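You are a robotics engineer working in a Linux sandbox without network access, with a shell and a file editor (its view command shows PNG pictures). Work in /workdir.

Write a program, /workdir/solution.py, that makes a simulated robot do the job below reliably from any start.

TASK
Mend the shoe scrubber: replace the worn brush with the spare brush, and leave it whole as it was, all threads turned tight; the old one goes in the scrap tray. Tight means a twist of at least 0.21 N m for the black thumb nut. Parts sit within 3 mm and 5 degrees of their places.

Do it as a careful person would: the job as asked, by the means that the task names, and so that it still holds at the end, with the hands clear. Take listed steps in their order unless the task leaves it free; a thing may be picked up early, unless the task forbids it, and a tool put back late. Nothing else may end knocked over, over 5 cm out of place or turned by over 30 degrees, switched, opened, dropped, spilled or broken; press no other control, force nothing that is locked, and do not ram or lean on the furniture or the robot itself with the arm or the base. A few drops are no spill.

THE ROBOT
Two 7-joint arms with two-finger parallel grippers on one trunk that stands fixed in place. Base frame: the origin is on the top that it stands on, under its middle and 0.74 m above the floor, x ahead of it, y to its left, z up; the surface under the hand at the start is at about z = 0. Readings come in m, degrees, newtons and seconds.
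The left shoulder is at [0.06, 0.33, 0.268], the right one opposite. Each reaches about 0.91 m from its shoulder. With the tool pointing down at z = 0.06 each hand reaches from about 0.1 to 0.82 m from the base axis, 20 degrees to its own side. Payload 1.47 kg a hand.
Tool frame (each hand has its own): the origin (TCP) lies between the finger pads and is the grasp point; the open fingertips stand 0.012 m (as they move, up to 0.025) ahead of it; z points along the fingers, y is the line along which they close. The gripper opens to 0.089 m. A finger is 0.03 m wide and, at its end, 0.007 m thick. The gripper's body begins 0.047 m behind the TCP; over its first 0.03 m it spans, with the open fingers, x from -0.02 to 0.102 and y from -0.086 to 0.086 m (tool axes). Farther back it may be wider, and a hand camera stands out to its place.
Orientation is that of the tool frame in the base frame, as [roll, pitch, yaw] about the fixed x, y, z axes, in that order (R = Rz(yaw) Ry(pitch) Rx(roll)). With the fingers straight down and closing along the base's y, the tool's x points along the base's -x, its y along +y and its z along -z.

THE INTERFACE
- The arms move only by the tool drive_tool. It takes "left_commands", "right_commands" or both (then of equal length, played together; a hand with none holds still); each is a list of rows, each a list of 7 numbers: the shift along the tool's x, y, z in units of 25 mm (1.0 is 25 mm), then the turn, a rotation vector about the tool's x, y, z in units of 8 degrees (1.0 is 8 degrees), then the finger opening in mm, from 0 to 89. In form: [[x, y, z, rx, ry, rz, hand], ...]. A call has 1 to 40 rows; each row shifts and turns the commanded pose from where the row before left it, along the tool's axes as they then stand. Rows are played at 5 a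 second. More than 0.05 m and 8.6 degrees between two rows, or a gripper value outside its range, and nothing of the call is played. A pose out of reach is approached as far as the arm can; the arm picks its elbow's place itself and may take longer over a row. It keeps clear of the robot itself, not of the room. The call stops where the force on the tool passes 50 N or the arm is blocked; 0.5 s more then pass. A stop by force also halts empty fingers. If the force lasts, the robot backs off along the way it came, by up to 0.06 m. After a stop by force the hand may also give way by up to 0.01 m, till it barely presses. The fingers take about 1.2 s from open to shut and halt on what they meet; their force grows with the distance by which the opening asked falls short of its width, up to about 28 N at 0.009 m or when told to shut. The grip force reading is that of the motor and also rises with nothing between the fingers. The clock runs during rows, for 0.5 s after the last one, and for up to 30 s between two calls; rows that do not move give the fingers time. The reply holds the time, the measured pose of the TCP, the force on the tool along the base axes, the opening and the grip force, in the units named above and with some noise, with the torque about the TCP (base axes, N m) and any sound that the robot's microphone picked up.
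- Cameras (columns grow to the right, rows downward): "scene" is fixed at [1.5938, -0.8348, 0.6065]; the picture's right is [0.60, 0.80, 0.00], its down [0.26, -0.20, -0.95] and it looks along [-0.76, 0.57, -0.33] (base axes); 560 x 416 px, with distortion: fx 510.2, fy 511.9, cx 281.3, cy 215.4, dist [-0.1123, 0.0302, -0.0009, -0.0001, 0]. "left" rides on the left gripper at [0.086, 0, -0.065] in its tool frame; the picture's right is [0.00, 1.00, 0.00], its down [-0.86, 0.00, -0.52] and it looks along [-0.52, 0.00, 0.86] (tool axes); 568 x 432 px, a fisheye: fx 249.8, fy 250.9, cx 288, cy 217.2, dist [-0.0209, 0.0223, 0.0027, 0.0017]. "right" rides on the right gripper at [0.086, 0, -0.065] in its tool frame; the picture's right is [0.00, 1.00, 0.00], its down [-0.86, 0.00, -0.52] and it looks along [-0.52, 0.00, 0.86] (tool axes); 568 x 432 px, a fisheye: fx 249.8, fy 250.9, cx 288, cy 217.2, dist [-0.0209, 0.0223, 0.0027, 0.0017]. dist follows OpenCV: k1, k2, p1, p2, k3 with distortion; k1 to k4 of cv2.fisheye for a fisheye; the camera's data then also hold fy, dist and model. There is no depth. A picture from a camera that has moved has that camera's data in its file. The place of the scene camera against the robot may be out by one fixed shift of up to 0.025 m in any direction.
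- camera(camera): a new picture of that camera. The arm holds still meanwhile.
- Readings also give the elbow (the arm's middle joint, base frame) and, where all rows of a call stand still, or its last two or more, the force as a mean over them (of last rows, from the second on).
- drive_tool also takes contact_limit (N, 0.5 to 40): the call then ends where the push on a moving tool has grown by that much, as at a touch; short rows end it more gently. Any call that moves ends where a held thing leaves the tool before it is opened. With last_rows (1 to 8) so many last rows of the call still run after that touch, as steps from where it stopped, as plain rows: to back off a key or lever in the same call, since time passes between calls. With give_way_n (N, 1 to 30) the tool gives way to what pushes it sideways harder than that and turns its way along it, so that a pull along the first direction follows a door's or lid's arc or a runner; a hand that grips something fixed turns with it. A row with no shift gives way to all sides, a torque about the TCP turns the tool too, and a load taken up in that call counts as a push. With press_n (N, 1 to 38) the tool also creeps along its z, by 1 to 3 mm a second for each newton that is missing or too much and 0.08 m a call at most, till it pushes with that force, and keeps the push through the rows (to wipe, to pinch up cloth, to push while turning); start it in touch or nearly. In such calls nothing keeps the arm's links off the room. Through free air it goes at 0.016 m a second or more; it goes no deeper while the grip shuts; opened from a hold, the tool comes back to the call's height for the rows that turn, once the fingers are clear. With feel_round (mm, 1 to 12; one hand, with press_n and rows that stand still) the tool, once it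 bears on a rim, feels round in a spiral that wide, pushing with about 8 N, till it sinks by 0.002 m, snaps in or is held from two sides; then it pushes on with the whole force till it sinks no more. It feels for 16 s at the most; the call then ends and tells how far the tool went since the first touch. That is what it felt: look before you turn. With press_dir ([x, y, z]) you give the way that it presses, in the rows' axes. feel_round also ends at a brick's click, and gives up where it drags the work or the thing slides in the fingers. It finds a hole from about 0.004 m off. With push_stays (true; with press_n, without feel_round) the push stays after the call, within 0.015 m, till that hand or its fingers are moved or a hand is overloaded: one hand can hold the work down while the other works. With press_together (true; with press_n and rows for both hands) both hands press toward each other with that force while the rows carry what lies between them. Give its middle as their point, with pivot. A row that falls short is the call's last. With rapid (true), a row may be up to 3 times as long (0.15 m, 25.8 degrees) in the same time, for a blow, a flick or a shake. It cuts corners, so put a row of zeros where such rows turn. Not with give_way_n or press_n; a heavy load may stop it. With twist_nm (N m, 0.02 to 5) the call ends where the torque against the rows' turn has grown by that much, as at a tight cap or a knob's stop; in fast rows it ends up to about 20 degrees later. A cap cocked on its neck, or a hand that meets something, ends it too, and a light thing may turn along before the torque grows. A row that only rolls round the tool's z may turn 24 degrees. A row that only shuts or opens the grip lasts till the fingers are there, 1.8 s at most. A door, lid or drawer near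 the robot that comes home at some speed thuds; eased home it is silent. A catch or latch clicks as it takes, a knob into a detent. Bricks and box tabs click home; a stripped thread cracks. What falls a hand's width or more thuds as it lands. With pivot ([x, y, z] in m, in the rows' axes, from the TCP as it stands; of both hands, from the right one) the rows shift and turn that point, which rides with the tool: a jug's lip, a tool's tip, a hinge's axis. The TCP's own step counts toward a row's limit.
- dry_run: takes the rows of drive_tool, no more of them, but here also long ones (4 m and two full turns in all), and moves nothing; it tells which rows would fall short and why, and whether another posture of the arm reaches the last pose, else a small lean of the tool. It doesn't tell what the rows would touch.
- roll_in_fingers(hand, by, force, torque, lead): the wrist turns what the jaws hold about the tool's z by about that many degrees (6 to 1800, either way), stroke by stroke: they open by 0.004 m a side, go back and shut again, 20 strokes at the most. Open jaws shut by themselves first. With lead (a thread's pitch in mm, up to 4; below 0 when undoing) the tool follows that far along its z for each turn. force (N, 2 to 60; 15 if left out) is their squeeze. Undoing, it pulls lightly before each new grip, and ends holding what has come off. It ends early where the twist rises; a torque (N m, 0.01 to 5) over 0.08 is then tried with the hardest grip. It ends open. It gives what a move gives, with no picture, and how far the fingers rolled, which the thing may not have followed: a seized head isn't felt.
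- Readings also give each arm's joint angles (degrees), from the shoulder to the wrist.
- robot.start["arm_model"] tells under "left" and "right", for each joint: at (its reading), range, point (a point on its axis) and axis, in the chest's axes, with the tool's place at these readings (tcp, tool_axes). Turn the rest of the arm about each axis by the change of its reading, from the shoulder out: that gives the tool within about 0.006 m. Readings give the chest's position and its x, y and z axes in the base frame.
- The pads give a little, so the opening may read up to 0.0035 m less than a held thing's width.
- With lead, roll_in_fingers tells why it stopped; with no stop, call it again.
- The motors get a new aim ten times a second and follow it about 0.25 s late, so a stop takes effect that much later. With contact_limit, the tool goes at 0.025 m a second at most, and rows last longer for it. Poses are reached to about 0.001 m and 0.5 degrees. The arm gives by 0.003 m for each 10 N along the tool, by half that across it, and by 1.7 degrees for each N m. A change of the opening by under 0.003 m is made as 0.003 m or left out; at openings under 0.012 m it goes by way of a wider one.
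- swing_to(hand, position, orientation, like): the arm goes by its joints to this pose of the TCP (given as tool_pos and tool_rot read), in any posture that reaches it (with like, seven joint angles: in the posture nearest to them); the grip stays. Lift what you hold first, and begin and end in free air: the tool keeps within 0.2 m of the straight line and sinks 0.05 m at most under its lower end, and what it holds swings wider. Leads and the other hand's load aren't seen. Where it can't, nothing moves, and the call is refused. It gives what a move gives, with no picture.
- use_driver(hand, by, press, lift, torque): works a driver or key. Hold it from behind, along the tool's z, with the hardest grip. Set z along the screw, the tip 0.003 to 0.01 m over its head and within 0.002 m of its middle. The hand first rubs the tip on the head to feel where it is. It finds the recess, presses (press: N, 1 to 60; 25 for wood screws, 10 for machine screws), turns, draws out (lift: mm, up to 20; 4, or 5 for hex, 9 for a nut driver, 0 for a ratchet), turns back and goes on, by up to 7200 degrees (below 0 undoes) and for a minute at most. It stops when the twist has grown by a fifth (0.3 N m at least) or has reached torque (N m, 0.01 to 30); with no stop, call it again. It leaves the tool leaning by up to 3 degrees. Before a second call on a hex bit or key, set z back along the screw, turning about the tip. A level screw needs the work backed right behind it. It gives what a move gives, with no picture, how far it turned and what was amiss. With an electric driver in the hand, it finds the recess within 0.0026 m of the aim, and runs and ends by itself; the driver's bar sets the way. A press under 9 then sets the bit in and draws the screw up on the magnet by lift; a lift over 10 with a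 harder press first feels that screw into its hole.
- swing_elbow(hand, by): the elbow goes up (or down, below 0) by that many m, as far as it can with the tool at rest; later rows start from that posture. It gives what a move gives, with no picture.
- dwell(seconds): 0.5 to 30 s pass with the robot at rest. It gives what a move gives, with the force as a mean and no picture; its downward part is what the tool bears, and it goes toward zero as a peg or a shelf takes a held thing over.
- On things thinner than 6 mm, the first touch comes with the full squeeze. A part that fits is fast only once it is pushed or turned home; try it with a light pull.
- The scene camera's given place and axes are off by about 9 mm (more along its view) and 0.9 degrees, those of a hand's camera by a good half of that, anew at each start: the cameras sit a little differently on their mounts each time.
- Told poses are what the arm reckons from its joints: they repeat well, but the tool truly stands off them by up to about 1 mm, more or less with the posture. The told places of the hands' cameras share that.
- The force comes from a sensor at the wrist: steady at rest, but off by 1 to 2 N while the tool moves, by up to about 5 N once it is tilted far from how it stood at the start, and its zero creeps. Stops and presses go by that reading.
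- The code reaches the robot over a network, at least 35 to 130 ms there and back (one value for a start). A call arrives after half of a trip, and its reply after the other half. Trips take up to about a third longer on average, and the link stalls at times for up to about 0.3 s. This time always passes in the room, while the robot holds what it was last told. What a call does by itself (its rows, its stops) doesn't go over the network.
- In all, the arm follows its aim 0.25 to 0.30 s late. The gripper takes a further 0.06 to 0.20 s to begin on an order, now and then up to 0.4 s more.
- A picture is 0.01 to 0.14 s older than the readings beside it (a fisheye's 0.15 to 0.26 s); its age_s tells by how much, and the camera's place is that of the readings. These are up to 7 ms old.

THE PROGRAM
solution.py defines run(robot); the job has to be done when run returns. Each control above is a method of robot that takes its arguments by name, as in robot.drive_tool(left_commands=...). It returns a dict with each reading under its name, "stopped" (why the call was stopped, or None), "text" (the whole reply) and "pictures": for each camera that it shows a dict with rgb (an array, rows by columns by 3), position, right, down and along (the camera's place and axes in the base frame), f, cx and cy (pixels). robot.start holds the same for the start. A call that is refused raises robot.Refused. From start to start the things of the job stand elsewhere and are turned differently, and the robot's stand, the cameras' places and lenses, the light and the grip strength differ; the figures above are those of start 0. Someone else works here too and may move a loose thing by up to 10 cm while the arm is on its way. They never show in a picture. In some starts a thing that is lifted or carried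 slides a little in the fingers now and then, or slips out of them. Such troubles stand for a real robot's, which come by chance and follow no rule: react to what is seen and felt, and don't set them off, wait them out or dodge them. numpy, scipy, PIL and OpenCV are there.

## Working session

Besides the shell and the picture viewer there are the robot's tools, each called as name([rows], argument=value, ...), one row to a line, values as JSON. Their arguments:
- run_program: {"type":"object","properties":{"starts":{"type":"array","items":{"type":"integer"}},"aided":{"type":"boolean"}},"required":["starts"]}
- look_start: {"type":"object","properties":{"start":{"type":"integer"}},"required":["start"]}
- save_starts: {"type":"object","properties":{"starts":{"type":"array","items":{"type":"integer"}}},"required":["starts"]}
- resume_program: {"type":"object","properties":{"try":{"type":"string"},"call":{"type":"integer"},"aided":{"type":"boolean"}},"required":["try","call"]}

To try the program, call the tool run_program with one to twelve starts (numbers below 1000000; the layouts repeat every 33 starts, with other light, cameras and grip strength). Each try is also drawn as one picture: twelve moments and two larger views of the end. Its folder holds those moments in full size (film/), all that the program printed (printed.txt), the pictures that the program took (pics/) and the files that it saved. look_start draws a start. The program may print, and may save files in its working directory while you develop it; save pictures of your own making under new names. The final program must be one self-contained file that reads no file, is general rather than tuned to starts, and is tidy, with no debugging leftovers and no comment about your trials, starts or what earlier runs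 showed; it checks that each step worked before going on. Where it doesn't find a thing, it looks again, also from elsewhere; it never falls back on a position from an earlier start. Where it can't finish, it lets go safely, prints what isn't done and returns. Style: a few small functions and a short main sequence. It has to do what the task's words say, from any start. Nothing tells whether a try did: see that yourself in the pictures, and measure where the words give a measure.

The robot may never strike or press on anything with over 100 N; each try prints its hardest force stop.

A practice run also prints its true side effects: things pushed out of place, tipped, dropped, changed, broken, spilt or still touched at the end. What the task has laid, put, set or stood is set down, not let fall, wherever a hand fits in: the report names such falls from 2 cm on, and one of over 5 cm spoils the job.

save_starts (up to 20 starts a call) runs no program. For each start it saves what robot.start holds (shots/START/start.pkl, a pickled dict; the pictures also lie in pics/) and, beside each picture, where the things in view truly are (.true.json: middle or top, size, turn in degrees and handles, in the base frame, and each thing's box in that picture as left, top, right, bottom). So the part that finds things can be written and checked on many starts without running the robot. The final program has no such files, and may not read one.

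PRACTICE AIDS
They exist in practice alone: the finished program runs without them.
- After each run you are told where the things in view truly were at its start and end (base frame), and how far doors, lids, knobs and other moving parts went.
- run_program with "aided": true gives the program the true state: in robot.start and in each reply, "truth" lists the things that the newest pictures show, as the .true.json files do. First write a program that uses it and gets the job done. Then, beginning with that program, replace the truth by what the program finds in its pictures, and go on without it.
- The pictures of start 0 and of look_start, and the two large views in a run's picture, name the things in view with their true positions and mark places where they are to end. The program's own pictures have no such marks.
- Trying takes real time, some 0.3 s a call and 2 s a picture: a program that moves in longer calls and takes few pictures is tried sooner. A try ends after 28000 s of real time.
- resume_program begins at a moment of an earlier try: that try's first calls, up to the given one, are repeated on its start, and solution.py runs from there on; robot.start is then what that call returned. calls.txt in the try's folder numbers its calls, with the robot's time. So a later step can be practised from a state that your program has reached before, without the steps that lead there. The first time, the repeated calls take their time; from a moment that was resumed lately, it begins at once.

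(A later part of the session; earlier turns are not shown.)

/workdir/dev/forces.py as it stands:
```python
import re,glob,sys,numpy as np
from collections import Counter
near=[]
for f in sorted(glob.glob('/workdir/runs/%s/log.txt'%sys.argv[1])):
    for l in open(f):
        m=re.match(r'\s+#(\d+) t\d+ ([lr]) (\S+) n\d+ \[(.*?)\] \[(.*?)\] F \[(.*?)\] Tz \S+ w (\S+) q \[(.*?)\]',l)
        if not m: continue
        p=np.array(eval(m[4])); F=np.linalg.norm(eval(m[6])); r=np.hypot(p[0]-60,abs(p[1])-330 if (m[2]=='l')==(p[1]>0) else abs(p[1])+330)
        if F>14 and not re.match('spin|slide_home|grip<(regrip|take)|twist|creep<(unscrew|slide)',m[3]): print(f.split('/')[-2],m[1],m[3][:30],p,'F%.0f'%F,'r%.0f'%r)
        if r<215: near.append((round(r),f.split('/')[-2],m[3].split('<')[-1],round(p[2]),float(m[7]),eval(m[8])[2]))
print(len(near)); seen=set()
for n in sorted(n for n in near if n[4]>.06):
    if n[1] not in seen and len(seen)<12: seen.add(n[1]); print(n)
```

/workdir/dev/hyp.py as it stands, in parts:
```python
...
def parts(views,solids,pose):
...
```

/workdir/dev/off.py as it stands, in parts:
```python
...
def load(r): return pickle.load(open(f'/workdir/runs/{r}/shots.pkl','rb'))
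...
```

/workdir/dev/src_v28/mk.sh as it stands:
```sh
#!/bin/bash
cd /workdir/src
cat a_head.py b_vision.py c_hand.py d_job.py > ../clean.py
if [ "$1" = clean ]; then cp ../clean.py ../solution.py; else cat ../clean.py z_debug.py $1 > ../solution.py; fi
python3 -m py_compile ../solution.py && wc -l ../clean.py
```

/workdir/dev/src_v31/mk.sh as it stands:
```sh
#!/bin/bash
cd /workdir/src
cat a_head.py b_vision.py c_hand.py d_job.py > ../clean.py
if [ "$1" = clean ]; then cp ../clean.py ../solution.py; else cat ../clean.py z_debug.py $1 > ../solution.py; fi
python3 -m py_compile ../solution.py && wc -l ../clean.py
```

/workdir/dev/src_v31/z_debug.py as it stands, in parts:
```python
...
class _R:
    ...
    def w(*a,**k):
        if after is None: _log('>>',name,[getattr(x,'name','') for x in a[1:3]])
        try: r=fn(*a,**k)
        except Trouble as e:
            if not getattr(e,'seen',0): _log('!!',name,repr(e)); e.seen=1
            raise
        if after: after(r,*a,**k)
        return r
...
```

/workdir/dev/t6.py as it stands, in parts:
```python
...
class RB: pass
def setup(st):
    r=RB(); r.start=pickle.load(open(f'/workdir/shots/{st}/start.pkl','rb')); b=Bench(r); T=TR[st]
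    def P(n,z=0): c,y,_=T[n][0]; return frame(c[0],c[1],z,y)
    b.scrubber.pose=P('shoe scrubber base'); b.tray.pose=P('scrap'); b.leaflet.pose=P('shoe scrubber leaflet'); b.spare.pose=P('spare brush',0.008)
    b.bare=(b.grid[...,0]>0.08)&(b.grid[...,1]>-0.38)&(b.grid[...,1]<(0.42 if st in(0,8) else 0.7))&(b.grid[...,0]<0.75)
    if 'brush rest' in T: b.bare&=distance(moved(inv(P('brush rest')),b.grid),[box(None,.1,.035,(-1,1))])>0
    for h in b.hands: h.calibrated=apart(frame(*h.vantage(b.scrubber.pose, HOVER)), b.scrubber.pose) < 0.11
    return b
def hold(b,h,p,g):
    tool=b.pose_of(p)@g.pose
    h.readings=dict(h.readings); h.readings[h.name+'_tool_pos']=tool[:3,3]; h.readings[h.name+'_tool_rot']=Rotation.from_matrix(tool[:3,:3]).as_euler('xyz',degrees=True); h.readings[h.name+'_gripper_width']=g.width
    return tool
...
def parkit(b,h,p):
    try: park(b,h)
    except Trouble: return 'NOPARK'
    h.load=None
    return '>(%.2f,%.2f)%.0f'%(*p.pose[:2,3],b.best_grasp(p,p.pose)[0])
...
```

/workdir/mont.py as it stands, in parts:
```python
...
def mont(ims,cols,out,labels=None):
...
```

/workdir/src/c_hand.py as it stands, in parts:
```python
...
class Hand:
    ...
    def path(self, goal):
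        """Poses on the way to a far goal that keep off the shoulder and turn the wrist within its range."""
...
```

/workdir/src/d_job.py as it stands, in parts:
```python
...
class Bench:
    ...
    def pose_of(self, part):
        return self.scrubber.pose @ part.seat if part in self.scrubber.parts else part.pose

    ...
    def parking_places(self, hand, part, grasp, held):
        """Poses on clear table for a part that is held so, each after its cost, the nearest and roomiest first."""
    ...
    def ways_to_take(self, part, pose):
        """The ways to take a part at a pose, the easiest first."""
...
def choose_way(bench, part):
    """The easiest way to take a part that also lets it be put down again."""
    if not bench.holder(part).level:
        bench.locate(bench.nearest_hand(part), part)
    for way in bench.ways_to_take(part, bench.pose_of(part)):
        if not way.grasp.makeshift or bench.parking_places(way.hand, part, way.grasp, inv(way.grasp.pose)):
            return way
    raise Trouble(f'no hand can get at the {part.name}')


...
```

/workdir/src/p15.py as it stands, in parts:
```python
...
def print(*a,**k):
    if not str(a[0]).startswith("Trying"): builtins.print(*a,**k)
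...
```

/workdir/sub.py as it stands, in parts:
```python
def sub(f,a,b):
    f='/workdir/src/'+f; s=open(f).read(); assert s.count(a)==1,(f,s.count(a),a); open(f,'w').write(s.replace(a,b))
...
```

```bash
cd /workdir/dev; cat > t7.py <<'E'
"""room for the side brushes, with the bare table as really surveyed"""
from t6 import *
import glob, multiprocessing as mp
BARE={}
for f in sorted(glob.glob('/workdir/runs/0[123]*/bare.pkl')): BARE[int(f.split('start')[1].split('/')[0])%33]=f
def work(st):
    b=setup(st); out=[str(st)]
    if st in BARE and len(sys.argv)<3: b.bare=pickle.load(open(BARE[st],'rb')); out[0]+='*'
    for p in b.nuts+b.side_brushes:
        W=b.ways_to_take(p,b.pose_of(p)); h,g=W[0].hand,W[0].grasp; hold(b,h,p,g); b.scrubber.parts.remove(p); h.load,h.held,h.grasp=p,inv(g.pose),g
        L=b.parking_places(h,p,g,h.held)
        if not p.threaded: out.append('%s%s n%d spots%d c%.0f'%(h.name[0],'+' if any(w.hand is not h for w in W) else '',len(L),len({(round(q[0,3]/.15),round(q[1,3]/.15)) for _,q in L}),L[0][0] if L else -1))
        if parkit(b,h,p)=='NOPARK': break
    return ' '.join(out)
if __name__=='__main__':
    with mp.Pool(2) as P:
        for r in P.imap(work,eval(sys.argv[1])): print(r,end=' | ')
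E
python3 t7.py "range(33)"; echo; python3 -c "
import pickle; T=pickle.load(open('TR.pkl','rb'))[10]
print({k:[(round(v[0][0][0],2),round(v[0][0][1],2)),v[0][1]] for k,v in T.items() if k in('shoe scrubber base','scrap','shoe scrubber leaflet','spare brush')})"
```

```text
0* r n78 spots8 c4 r n71 spots11 c4 | 1* l+ n76 spots9 c6 l+ n49 spots6 c6 | 2* l+ n31 spots5 c4 l+ n9 spots2 c8 | 3* l+ n67 spots10 c6 l n44 spots7 c6 | 4* r+ n42 spots3 c5 l+ n75 spots8 c5 | 5* r+ n43 spots6 c5 l+ n82 spots11 c6 | 6* l+ n63 spots7 c6 l n36 spots4 c7 | 7* l+ n33 spots5 c6 l n26 spots4 c6 | 8* r+ n60 spots5 c4 r+ n30 spots3 c6 | 9* r+ n35 spots3 c6 l+ n61 spots6 c5 | 10* r+ n27 spots3 c5 l n98 spots9 c4 | 11* r+ n35 spots4 c4 l n79 spots7 c5 | 12* l+ n65 spots10 c6 l n52 spots8 c5 | 13* r+ n36 spots4 c6 l+ n104 spots9 c5 | 14* r+ n34 spots4 c5 l+ n73 spots9 c5 | 15* l+ n58 spots8 c6 l n38 spots5 c5 | 16* l+ n48 spots7 c6 l n41 spots5 c5 | 17* r+ n23 spots4 c5 l+ n70 spots8 c5 | 18* l+ n67 spots7 c5 l n79 spots8 c4 | 19* l+ n79 spots7 c5 l n70 spots4 c4 | 20* r+ n35 spots6 c6 l n75 spots8 c5 | 21* r+ n69 spots7 c3 l+ n95 spots7 c4 | 22* r+ n58 spots5 c4 l+ n64 spots6 c5 | 23* l+ n92 spots12 c6 l n81 spots10 c4 | 24* l+ n93 spots14 c5 l n85 spots9 c4 | 25 r+ n16 spots4 c6 l+ n97 spots9 c4 | 26 r+ n42 spots9 c4 l n75 spots9 c5 | 27* r+ n43 spots4 c5 l+ n65 spots6 c5 | 28 l+ n82 spots8 c5 l n76 spots7 c5 | 29* l+ n82 spots10 c6 l n61 spots10 c5 | 30* l+ n81 spots6 c6 l+ n51 spots5 c6 | 31* l+ n93 spots14 c4 l n82 spots12 c5 | 
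{'shoe scrubber base': [(0.22, 0.08), -95.0], 'spare brush': [(0.34, 0.32), 160.0], 'scrap': [(0.33, -0.24), -117.0], 'shoe scrubber leaflet': [(0.58, -0.02), -88.0]}multiprocessing.pool.RemoteTraceback: 
"""
Traceback (most recent call last):
  File "/workdir/dev/t7.py", line 11, in work
    L=b.parking_places(h,p,g,h.held)
  File "<string>", line 979, in parking_places
AttributeError: 'NoneType' object has no attribute 'copy'
"""

The above exception was the direct cause of the following exception:

Traceback (most recent call last):
  File "/workdir/dev/t7.py", line 17, in <module>
    for r in P.imap(work,eval(sys.argv[1])): print(r,end=' | ')
             ~~~~~~^^^^^^^^^^^^^^^^^^^^^^^^
AttributeError: 'NoneType' object has no attribute 'copy'
```

```bash
cd /workdir/src; PYTHONPATH=.. python3 - <<'E'
from sub import *
sub('d_job.py',"""    for way in bench.ways_to_take(part, bench.pose_of(part)):
        if not way.grasp.makeshift or bench.parking_places(way.hand, part, way.grasp, inv(way.grasp.pose)):
""","""    to_park = part in bench.scrubber.parts and part is not bench.worn
    for way in bench.ways_to_take(part, bench.pose_of(part)):
        if way.direct and not to_park or bench.parking_places(way.hand, part, way.grasp, inv(way.grasp.pose)):
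""")
E
./mk.sh; cp -r ../src ../dev/src_v33
```

```text
1344 ../clean.py
```

run_program(starts=[429,437,431,439,441,421,422,424,428,418])

```text
start 429: the program ran to its end; ended at 973 s after 474 calls; force stops 0; side effects: none; picture: runs/033_start429/film.png
truly, at the start (base frame, m): shoe scrubber base middle [0.596, -0.169, 0.048], turned 37.0 degrees; spare brush middle [0.242, 0.096, 0.027], turned -143.0 degrees; yellow sole brush middle [0.64, -0.228, 0.023], turned 37.0 degrees; yellow sole brush middle [0.551, -0.109, 0.023], turned 37.0 degrees; green side brush middle [0.524, -0.222, 0.052], turned -143.0 degrees; green side brush middle [0.667, -0.116, 0.052], turned 37.0 degrees; black thumb nut middle [0.509, -0.233, 0.093], turned 37.0 degrees; black thumb nut middle [0.682, -0.104, 0.094], turned 37.0 degrees; worn brush middle [0.596, -0.169, 0.023], turned 37.0 degrees; scrap top [0.85, 0.08, 0.004], turned 0.0 degrees; brush rest middle [0.204, 0.05, 0.008], turned 7.0 degrees; shoe scrubber leaflet middle [0.607, 0.258, 0.133], turned 0.0 degrees
truly, at the end (base frame, m): shoe scrubber base middle [0.595, -0.169, 0.048], turned 37.0 degrees; spare brush middle [0.595, -0.168, 0.023], turned -144.0 degrees; yellow sole brush middle [0.639, -0.228, 0.023], turned 37.0 degrees; yellow sole brush middle [0.551, -0.109, 0.023], turned 37.0 degrees; green side brush middle [0.524, -0.221, 0.052], turned -143.0 degrees; green side brush middle [0.666, -0.116, 0.052], turned 37.0 degrees; black thumb nut middle [0.509, -0.233, 0.093], turned 104.0 degrees; black thumb nut middle [0.682, -0.104, 0.093], turned 104.0 degrees; worn brush middle [0.836, 0.066, 0.02], turned -180.0 degrees; scrap top [0.85, 0.08,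 0.004], turned 0.0 degrees
The scrubber is mended.

start 437: the program ran to its end; ended at 855 s after 431 calls; force stops 0; side effects: none; picture: runs/033_start437/film.png
truly, at the start (base frame, m): shoe scrubber base middle [0.539, -0.131, 0.048], turned 40.0 degrees; spare brush middle [0.248, 0.088, 0.025], turned 60.0 degrees; yellow sole brush middle [0.586, -0.188, 0.023], turned 40.0 degrees; yellow sole brush middle [0.491, -0.074, 0.023], turned 40.0 degrees; green side brush middle [0.471, -0.188, 0.052], turned -140.0 degrees; green side brush middle [0.607, -0.074, 0.052], turned 40.0 degrees; black thumb nut middle [0.456, -0.2, 0.093], turned 40.0 degrees; black thumb nut middle [0.621, -0.062, 0.094], turned 40.0 degrees; worn brush middle [0.539, -0.131, 0.023], turned 40.0 degrees; scrap top [0.878, 0.045, 0.004], turned 12.0 degrees; shoe scrubber leaflet middle [0.557, 0.258, 0.133], turned -1.0 degrees; brush rest middle [0.22, 0.055, 0.008], turned -17.0 degrees
truly, at the end (base frame, m): shoe scrubber base middle [0.539, -0.131, 0.048], turned 40.0 degrees; spare brush middle [0.539, -0.131, 0.023], turned -140.0 degrees; yellow sole brush middle [0.586, -0.188, 0.023], turned 40.0 degrees; yellow sole brush middle [0.491, -0.075, 0.023], turned 40.0 degrees; green side brush middle [0.471, -0.188, 0.052], turned -140.0 degrees; green side brush middle [0.607, -0.074, 0.052], turned 40.0 degrees; black thumb nut middle [0.456, -0.201, 0.093], turned 105.0 degrees; black thumb nut middle [0.621, -0.062, 0.093], turned 117.0 degrees; worn brush middle [0.865, 0.026, 0.02], turned 12.0 degrees; scrap top [0.878, 0.045, 0.004], turned 12.0 degrees
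The scrubber is mended.

start 431: the program ran to its end; ended at 925 s after 453 calls; force stops 0; side effects: none; picture: runs/033_start431/film.png
truly, at the start (base frame, m): shoe scrubber base middle [0.324, 0.174, 0.048], turned -138.0 degrees; spare brush middle [0.401, 0.565, 0.025], turned -159.0 degrees; yellow sole brush middle [0.275, 0.229, 0.023], turned -138.0 degrees; yellow sole brush middle [0.373, 0.118, 0.023], turned -138.0 degrees; green side brush middle [0.391, 0.233, 0.052], turned 42.0 degrees; green side brush middle [0.257, 0.115, 0.052], turned -138.0 degrees; black thumb nut middle [0.405, 0.245, 0.093], turned -138.0 degrees; black thumb nut middle [0.243, 0.102, 0.094], turned -138.0 degrees; worn brush middle [0.324, 0.174, 0.023], turned -138.0 degrees; scrap top [0.422, -0.138, 0.004], turned -99.0 degrees; brush rest middle [0.378, 0.472, 0.008], turned -101.0 degrees; shoe scrubber leaflet middle [0.615, 0.146, 0.133], turned -89.0 degrees; scrap tray middle [0.422, -0.138, 0.018], turned -99.0 degrees
truly, at the end (base frame, m): shoe scrubber base middle [0.322, 0.175, 0.048], turned -138.0 degrees; spare brush middle [0.323, 0.175, 0.023], turned -138.0 degrees; yellow sole brush middle [0.273, 0.23, 0.023], turned -138.0 degrees; yellow sole brush middle [0.372, 0.119, 0.023], turned -138.0 degrees; green side brush middle [0.39, 0.234, 0.052], turned 42.0 degrees; green side brush middle [0.256, 0.116, 0.052], turned -138.0 degrees; black thumb nut middle [0.403, 0.247, 0.093], turned -65.0 degrees; black thumb nut middle [0.242, 0.103, 0.093], turned -72.0 degrees; worn brush middle [0.423, -0.139, 0.02], turned 81.0 degrees; scrap top [0.422, -0.138, 0.004], turned -99.0 degrees
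Trying again: the side brush slipped out of the fingers.
Trying again: the spare brush slipped out of the fingers.
The scrubber is mended.

start 439: the program ran to its end; ended at 863 s after 421 calls; force stops 0; side effects: none; picture: runs/033_start439/film.png
truly, at the start (base frame, m): shoe scrubber base middle [0.219, 0.081, 0.048], turned -95.0 degrees; spare brush middle [0.345, 0.322, 0.028], turned 160.0 degrees; yellow sole brush middle [0.145, 0.087, 0.023], turned -95.0 degrees; yellow sole brush middle [0.293, 0.075, 0.023], turned -95.0 degrees; green side brush middle [0.226, 0.17, 0.052], turned 85.0 degrees; green side brush middle [0.212, -0.007, 0.052], turned -95.0 degrees; black thumb nut middle [0.228, 0.189, 0.093], turned -95.0 degrees; black thumb nut middle [0.21, -0.026, 0.093], turned -95.0 degrees; worn brush middle [0.219, 0.081, 0.023], turned -95.0 degrees; scrap top [0.33, -0.241, 0.004], turned -117.0 degrees; shoe scrubber leaflet middle [0.58, -0.018, 0.133], turned -88.0 degrees; scrap tray middle [0.33, -0.241, 0.018], turned -117.0 degrees; brush rest middle [0.388, 0.385, 0.008], turned -112.0 degrees
truly, at the end (base frame, m): shoe scrubber base middle [0.218, 0.081, 0.048], turned -95.0 degrees; spare brush middle [0.218, 0.081, 0.023], turned 85.0 degrees; yellow sole brush middle [0.145, 0.087, 0.023], turned -95.0 degrees; yellow sole brush middle [0.292, 0.075, 0.023], turned -95.0 degrees; green side brush middle [0.226, 0.169, 0.052], turned 85.0 degrees; green side brush middle [0.211, -0.007, 0.052], turned -94.0 degrees; black thumb nut middle [0.227, 0.189, 0.093], turned -25.0 degrees; black thumb nut middle [0.21, -0.026, 0.093], turned -19.0 degrees; worn brush middle [0.344, -0.246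, 0.02], turned -118.0 degrees; scrap top [0.33, -0.241, 0.004], turned -117.0 degrees
The scrubber is mended.

start 441: the program ran to its end; ended at 865 s after 416 calls; force stops 0; side effects: none; picture: runs/033_start441/film.png
truly, at the start (base frame, m): shoe scrubber base middle [0.199, 0.098, 0.048], turned -87.0 degrees; spare brush middle [0.37, 0.507, 0.027], turned 95.0 degrees; yellow sole brush middle [0.125, 0.094, 0.023], turned -87.0 degrees; yellow sole brush middle [0.273, 0.101, 0.023], turned -87.0 degrees; green side brush middle [0.195, 0.187, 0.052], turned 93.0 degrees; green side brush middle [0.203, 0.009, 0.052], turned -87.0 degrees; black thumb nut middle [0.194, 0.206, 0.093], turned -87.0 degrees; black thumb nut middle [0.204, -0.01, 0.093], turned -87.0 degrees; worn brush middle [0.199, 0.098, 0.023], turned -87.0 degrees; scrap top [0.369, -0.198, 0.004], turned -100.0 degrees; brush rest middle [0.393, 0.417, 0.008], turned -83.0 degrees; scrap tray middle [0.369, -0.198, 0.018], turned -100.0 degrees; shoe scrubber leaflet middle [0.591, 0.151, 0.133], turned -87.0 degrees
truly, at the end (base frame, m): shoe scrubber base middle [0.198, 0.097, 0.048], turned -87.0 degrees; spare brush middle [0.199, 0.097, 0.023], turned -87.0 degrees; yellow sole brush middle [0.124, 0.094, 0.023], turned -87.0 degrees; yellow sole brush middle [0.272, 0.101, 0.023], turned -87.0 degrees; green side brush middle [0.195, 0.186, 0.052], turned 93.0 degrees; green side brush middle [0.203, 0.008, 0.052], turned -88.0 degrees; black thumb nut middle [0.193, 0.205, 0.093], turned -21.0 degrees; black thumb nut middle [0.203, -0.01, 0.093], turned -19.0 degrees; worn brush middle [0.389, -0.185, 0.02], turned -100.0 degrees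; scrap top [0.369, -0.198, 0.004], turned -100.0 degrees
The scrubber is mended.

start 421: the program ran to its end; ended at 875 s after 423 calls; force stops 0; side effects: none; picture: runs/033_start421/film.png
truly, at the start (base frame, m): shoe scrubber base middle [0.22, 0.005, 0.048], turned -96.0 degrees; spare brush middle [0.416, 0.275, 0.026], turned -52.0 degrees; yellow sole brush middle [0.146, 0.012, 0.023], turned -96.0 degrees; yellow sole brush middle [0.293, -0.002, 0.023], turned -96.0 degrees; green side brush middle [0.228, 0.094, 0.052], turned 84.0 degrees; green side brush middle [0.211, -0.083, 0.052], turned -96.0 degrees; black thumb nut middle [0.23, 0.113, 0.093], turned -96.0 degrees; black thumb nut middle [0.209, -0.102, 0.094], turned -96.0 degrees; worn brush middle [0.22, 0.005, 0.023], turned -96.0 degrees; scrap top [0.379, -0.303, 0.004], turned -77.0 degrees; scrap tray middle [0.379, -0.303, 0.018], turned -77.0 degrees; shoe scrubber leaflet middle [0.612, 0.059, 0.133], turned -91.0 degrees; brush rest middle [0.386, 0.372, 0.008], turned -82.0 degrees
truly, at the end (base frame, m): shoe scrubber base middle [0.219, 0.005, 0.048], turned -96.0 degrees; spare brush middle [0.219, 0.005, 0.023], turned -96.0 degrees; yellow sole brush middle [0.146, 0.013, 0.023], turned -96.0 degrees; yellow sole brush middle [0.293, -0.002, 0.023], turned -96.0 degrees; green side brush middle [0.229, 0.094, 0.052], turned 84.0 degrees; green side brush middle [0.211, -0.083, 0.052], turned -96.0 degrees; black thumb nut middle [0.23, 0.113, 0.093], turned -32.0 degrees; worn brush middle [0.38, -0.302, 0.02], turned 103.0 degrees; scrap top [0.379, -0.303, 0.004], turned -77.0 degrees
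The scrubber is mended.

start 422: the program ran to its end; ended at 895 s after 426 calls; force stops 0; side effects: none; picture: runs/033_start422/film.png
truly, at the start (base frame, m): shoe scrubber base middle [0.219, 0.043, 0.048], turned -80.0 degrees; spare brush middle [0.413, 0.406, 0.027], turned -104.0 degrees; yellow sole brush middle [0.146, 0.03, 0.023], turned -80.0 degrees; yellow sole brush middle [0.291, 0.056, 0.023], turned -80.0 degrees; green side brush middle [0.203, 0.131, 0.052], turned 100.0 degrees; green side brush middle [0.234, -0.044, 0.052], turned -80.0 degrees; black thumb nut middle [0.2, 0.149, 0.093], turned -80.0 degrees; black thumb nut middle [0.237, -0.063, 0.094], turned -80.0 degrees; worn brush middle [0.219, 0.043, 0.023], turned -80.0 degrees; scrap top [0.488, -0.322, 0.004], turned -115.0 degrees; scrap tray middle [0.488, -0.322, 0.018], turned -115.0 degrees; shoe scrubber leaflet middle [0.605, 0.14, 0.133], turned -94.0 degrees; brush rest middle [0.407, 0.313, 0.008], turned -78.0 degrees
truly, at the end (base frame, m): shoe scrubber base middle [0.218, 0.043, 0.048], turned -80.0 degrees; spare brush middle [0.217, 0.042, 0.023], turned 100.0 degrees; yellow sole brush middle [0.145, 0.03, 0.023], turned -80.0 degrees; yellow sole brush middle [0.29, 0.056, 0.023], turned -80.0 degrees; green side brush middle [0.202, 0.13, 0.052], turned 100.0 degrees; green side brush middle [0.234, -0.045, 0.052], turned -80.0 degrees; black thumb nut middle [0.199, 0.149, 0.093], turned -12.0 degrees; worn brush middle [0.49, -0.319, 0.02], turned -115.0 degrees; scrap top [0.488, -0.322, 0.004], turned -115.0 degrees
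The scrubber is mended.

start 424: the program ran to its end; ended at 827 s after 403 calls; force stops 0; side effects: none; picture: runs/033_start424/film.png
truly, at the start (base frame, m): shoe scrubber base middle [0.238, 0.133, 0.048], turned -85.0 degrees; spare brush middle [0.387, 0.434, 0.024], turned 24.0 degrees; yellow sole brush middle [0.164, 0.127, 0.023], turned -85.0 degrees; yellow sole brush middle [0.312, 0.139, 0.023], turned -85.0 degrees; green side brush middle [0.231, 0.222, 0.052], turned 95.0 degrees; green side brush middle [0.246, 0.045, 0.052], turned -85.0 degrees; black thumb nut middle [0.229, 0.241, 0.093], turned -85.0 degrees; black thumb nut middle [0.247, 0.026, 0.094], turned -85.0 degrees; worn brush middle [0.238, 0.133, 0.023], turned -85.0 degrees; scrap top [0.385, -0.157, 0.004], turned -101.0 degrees; shoe scrubber leaflet middle [0.617, 0.112, 0.133], turned -89.0 degrees; brush rest middle [0.425, 0.344, 0.008], turned -93.0 degrees; scrap tray middle [0.385, -0.157, 0.018], turned -101.0 degrees
truly, at the end (base frame, m): shoe scrubber base middle [0.237, 0.135, 0.048], turned -85.0 degrees; spare brush middle [0.238, 0.134, 0.023], turned -85.0 degrees; yellow sole brush middle [0.163, 0.128, 0.023], turned -85.0 degrees; yellow sole brush middle [0.311, 0.141, 0.023], turned -85.0 degrees; green side brush middle [0.229, 0.224, 0.052], turned 95.0 degrees; green side brush middle [0.245, 0.046, 0.052], turned -85.0 degrees; black thumb nut middle [0.228, 0.242, 0.093], turned -17.0 degrees; black thumb nut middle [0.246, 0.027, 0.093], turned -26.0 degrees; worn brush middle [0.4, -0.162, 0.02], turned -101.0 degrees; scrap top [0.385, -0.157, 0.004], turned -101.0 degrees
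The scrubber is mended.

start 428: the program ran to its end; ended at 825 s after 416 calls; force stops 0; side effects: none; picture: runs/033_start428/film.png
truly, at the start (base frame, m): shoe scrubber base middle [0.278, 0.114, 0.048], turned -40.0 degrees; spare brush middle [0.361, 0.464, 0.025], turned 11.0 degrees; yellow sole brush middle [0.231, 0.057, 0.023], turned -40.0 degrees; yellow sole brush middle [0.325, 0.171, 0.023], turned -40.0 degrees; green side brush middle [0.209, 0.171, 0.052], turned 140.0 degrees; green side brush middle [0.346, 0.057, 0.052], turned -40.0 degrees; black thumb nut middle [0.195, 0.183, 0.093], turned -40.0 degrees; black thumb nut middle [0.361, 0.045, 0.094], turned -40.0 degrees; worn brush middle [0.278, 0.114, 0.023], turned -40.0 degrees; scrap top [0.469, -0.207, 0.004], turned -88.0 degrees; brush rest middle [0.406, 0.447, 0.008], turned -101.0 degrees; shoe scrubber leaflet middle [0.581, 0.159, 0.133], turned -88.0 degrees; scrap tray middle [0.469, -0.207, 0.018], turned -88.0 degrees
truly, at the end (base frame, m): shoe scrubber base middle [0.277, 0.117, 0.048], turned -39.0 degrees; spare brush middle [0.277, 0.117, 0.023], turned -39.0 degrees; yellow sole brush middle [0.23, 0.059, 0.023], turned -39.0 degrees; yellow sole brush middle [0.323, 0.175, 0.023], turned -39.0 degrees; green side brush middle [0.207, 0.172, 0.052], turned 141.0 degrees; green side brush middle [0.346, 0.062, 0.052], turned -39.0 degrees; black thumb nut middle [0.193, 0.185, 0.093], turned 91.0 degrees; black thumb nut middle [0.361, 0.049, 0.093], turned 29.0 degrees; worn brush middle [0.452, -0.19, 0.02], turned -88.0 degrees; scrap top [0.469, -0.207, 0.004], turned -88.0 degrees
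The scrubber is mended.

start 418: the program ran to its end; ended at 888 s after 457 calls; force stops 0; side effects: none; picture: runs/033_start418/film.png
truly, at the start (base frame, m): shoe scrubber base middle [0.198, 0.032, 0.048], turned -97.0 degrees; spare brush middle [0.365, 0.314, 0.024], turned -12.0 degrees; yellow sole brush middle [0.125, 0.041, 0.023], turned -97.0 degrees; yellow sole brush middle [0.272, 0.022, 0.023], turned -97.0 degrees; green side brush middle [0.21, 0.12, 0.052], turned 83.0 degrees; green side brush middle [0.187, -0.057, 0.052], turned -97.0 degrees; black thumb nut middle [0.212, 0.139, 0.093], turned -97.0 degrees; black thumb nut middle [0.184, -0.076, 0.093], turned -97.0 degrees; worn brush middle [0.198, 0.032, 0.023], turned -97.0 degrees; scrap top [0.449, -0.297, 0.004], turned -86.0 degrees; shoe scrubber leaflet middle [0.589, 0.069, 0.133], turned -87.0 degrees; scrap tray middle [0.449, -0.297, 0.018], turned -86.0 degrees; brush rest middle [0.405, 0.325, 0.008], turned -85.0 degrees
truly, at the end (base frame, m): shoe scrubber base middle [0.198, 0.031, 0.048], turned -98.0 degrees; spare brush middle [0.199, 0.031, 0.023], turned -97.0 degrees; yellow sole brush middle [0.125, 0.041, 0.023], turned -98.0 degrees; yellow sole brush middle [0.272, 0.021, 0.023], turned -98.0 degrees; green side brush middle [0.21, 0.119, 0.052], turned 83.0 degrees; green side brush middle [0.186, -0.057, 0.052], turned -97.0 degrees; black thumb nut middle [0.212, 0.138, 0.093], turned -32.0 degrees; black thumb nut middle [0.184, -0.076, 0.093], turned -28.0 degrees; worn brush middle [0.451, -0.295, 0.02], turned -86.0 degrees; scrap top [0.449, -0.297, 0.004], turned -86.0 degrees
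Trying again: the side brush slipped out of the fingers.
Trying again: the side brush has been moved.
The scrubber is mended.
```

```bash
cd /workdir; python3 dev/forces.py "033*" | head -8 | cut -c1-120; for s in 429 437 431 439 441 421 422 424 428 418; do echo -n "$s: "; awk '/>> screw_on/{if(n)printf "%s %s %s | ",a,b,c; n=1} /tighten/{a=b;b=c; for(i=1;i<=NF;i++) if($i=="Tz") c=$(i+1)} END{print a,b,c}' runs/033_start$s/log.txt; done; python3 - <<'E'
import sys; sys.path.insert(0,'/workdir'); from mont import mont; import numpy as np; from PIL import Image
ims=[np.array(Image.open(f'/workdir/runs/033_start{s}/film.png').convert('RGB'))[600:1000,50:590] for s in (421,422,428)]
mont(ims,3,'/workdir/v/a.png',['421','422','428'])
E
awk '/>> screw_on/{n++} n>0' runs/033_start428/log.txt | grep -E ">> screw|tighten|twist<screw" | sed -E 's/.* (spin[^ ]*) n[0-9]+ \[[^,]*, [^,]*, ([^]]*)\] \[[^,]*, [^,]*, ([^]]*)\].*Tz ([-0-9.]*).*/\2,\3,\4/' | tr '\n' ' ' | cut -c1-1500
```

```text
320
(198, '033_start441', 'bring', 190, 0.0612, 20)
(202, '033_start424', 'persist', 74, 0.0608, 26)
429: 0.15 0.39 0.54 | 0.37 0.3 0.51
437: 0.23 0.31 0.4 | 0.22 0.34 0.52
431: 0.24 0.41 0.53 | 0.37 0.35 0.49
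439: 0.36 0.34 0.33 | 0.2 0.37 0.5
441: 0.32 0.31 0.53 | 0.32 0.4 0.33
421: 0.31 0.29 0.46 | 0.29 0.32 0.47
422: 0.29 0.33 0.38 | 0.3 0.47 0.51
424: 0.31 0.41 0.57 | 0.27 0.37 0.32
428: 0.38 0.28 0.5 | 0.24 0.38 0.41
418: 0.45 0.24 0.45 | 0.27 0.36 0.54
>> screw_on ['left', 'thumb nut'] 118.2,176.4,0.03 116.9,175.9,0.02 115.7,175.5,0.01 115.2,175.5,0.01 113.8,176.3,-0.03 114.2,175.9,0.02 113.1,175.7,0.01 111.6,175.6,0.01 111.5,57.1,-0.09 111.3,94.5,0.07 111.3,90.4,0.15 111.3,86.7,0.21 111.2,82.6,0.33 111.2,78.8,0.35 111.0,74.5,0.22 110.9,70.5,0.12 110.9,66.1,0.1 111.0,62.0,-0.04 111.0,58.7,0.38 111.0,54.9,0.28 111.0,51.0,0.5 >> screw_on ['left', 'thumb nut'] 118.5,171.1,-0.01 117.5,171.4,-0.04 116.4,171.1,-0.04 115.5,171.1,0.01 113.8,171.1,0.02 113.5,171.2,0.0 112.0,171.0,-0.03 110.9,171.7,0.01 111.5,55.2,-0.06 111.7,89.3,0.07 111.6,85.5,0.2 111.3,81.5,0.29 111.1,77.6,0.12 111.0,73.8,0.24 110.9,70.0,0.38 111.0,66.1,0.41 
```

View /workdir/v/a.png

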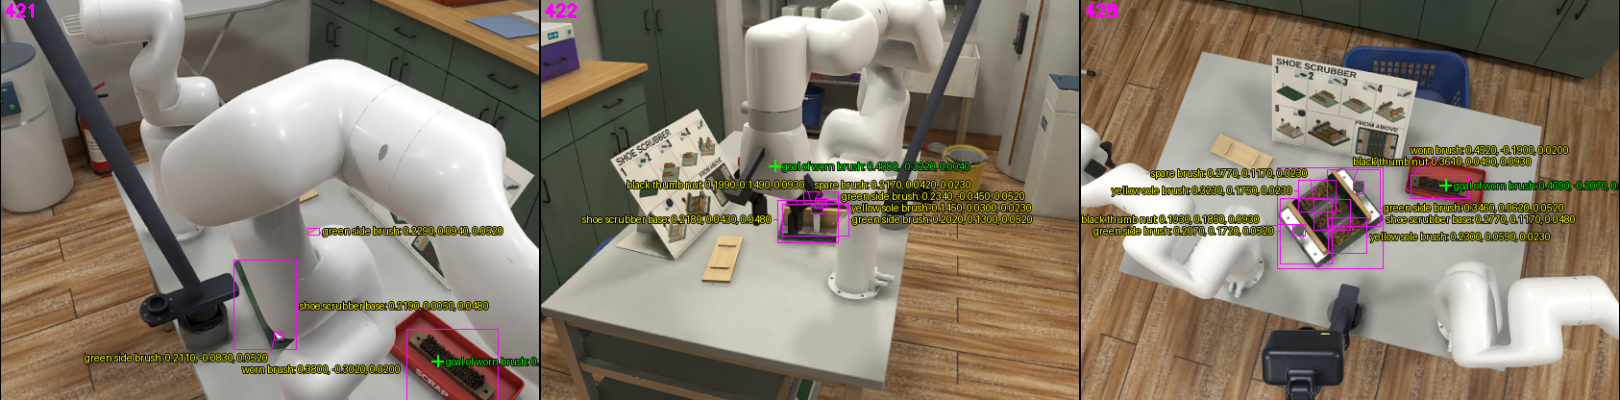

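```bash
cd /workdir/src; ls -la; cat mk.sh; wc -l *.py; diff -r . ../dev/src_v33 | head
```

```text
total 124
drwxr-xr-x  2 agent agent  4096 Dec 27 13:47 .
drwxr-xr-x 10 agent agent  4096 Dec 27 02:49 ..
-rw-r--r--  1 agent agent 15733 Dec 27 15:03 a_head.py
-rw-r--r--  1 agent agent 14236 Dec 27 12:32 b_vision.py
-rw-r--r--  1 agent agent  8197 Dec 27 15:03 c_hand.py
-rw-r--r--  1 agent agent 29037 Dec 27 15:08 d_job.py
-rwxr-xr-x  1 agent agent   258 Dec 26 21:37 mk.sh
-rw-r--r--  1 agent agent  1801 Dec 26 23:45 p10.py
-rw-r--r--  1 agent agent  1902 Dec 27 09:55 p11.py
-rw-r--r--  1 agent agent  1992 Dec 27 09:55 p12.py
-rw-r--r--  1 agent agent  1258 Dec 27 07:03 p13.py
-rw-r--r--  1 agent agent  1779 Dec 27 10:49 p14.py
-rw-r--r--  1 agent agent  1781 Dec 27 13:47 p15.py
-rw-r--r--  1 agent agent   657 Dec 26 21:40 p9.py
-rw-r--r--  1 agent agent  4601 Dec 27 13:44 z_debug.py
#!/bin/bash
cd /workdir/src
cat a_head.py b_vision.py c_hand.py d_job.py > ../clean.py
if [ "$1" = clean ]; then cp ../clean.py ../solution.py; else cat ../clean.py z_debug.py $1 > ../solution.py; fi
python3 -m py_compile ../solution.py && wc -l ../clean.py
  330 a_head.py
  255 b_vision.py
  165 c_hand.py
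  594 d_job.py
   33 p10.py
   31 p11.py
   31 p12.py
   24 p13.py
   30 p14.py
   30 p15.py
   14 p9.py
   65 z_debug.py
 1602 total
```

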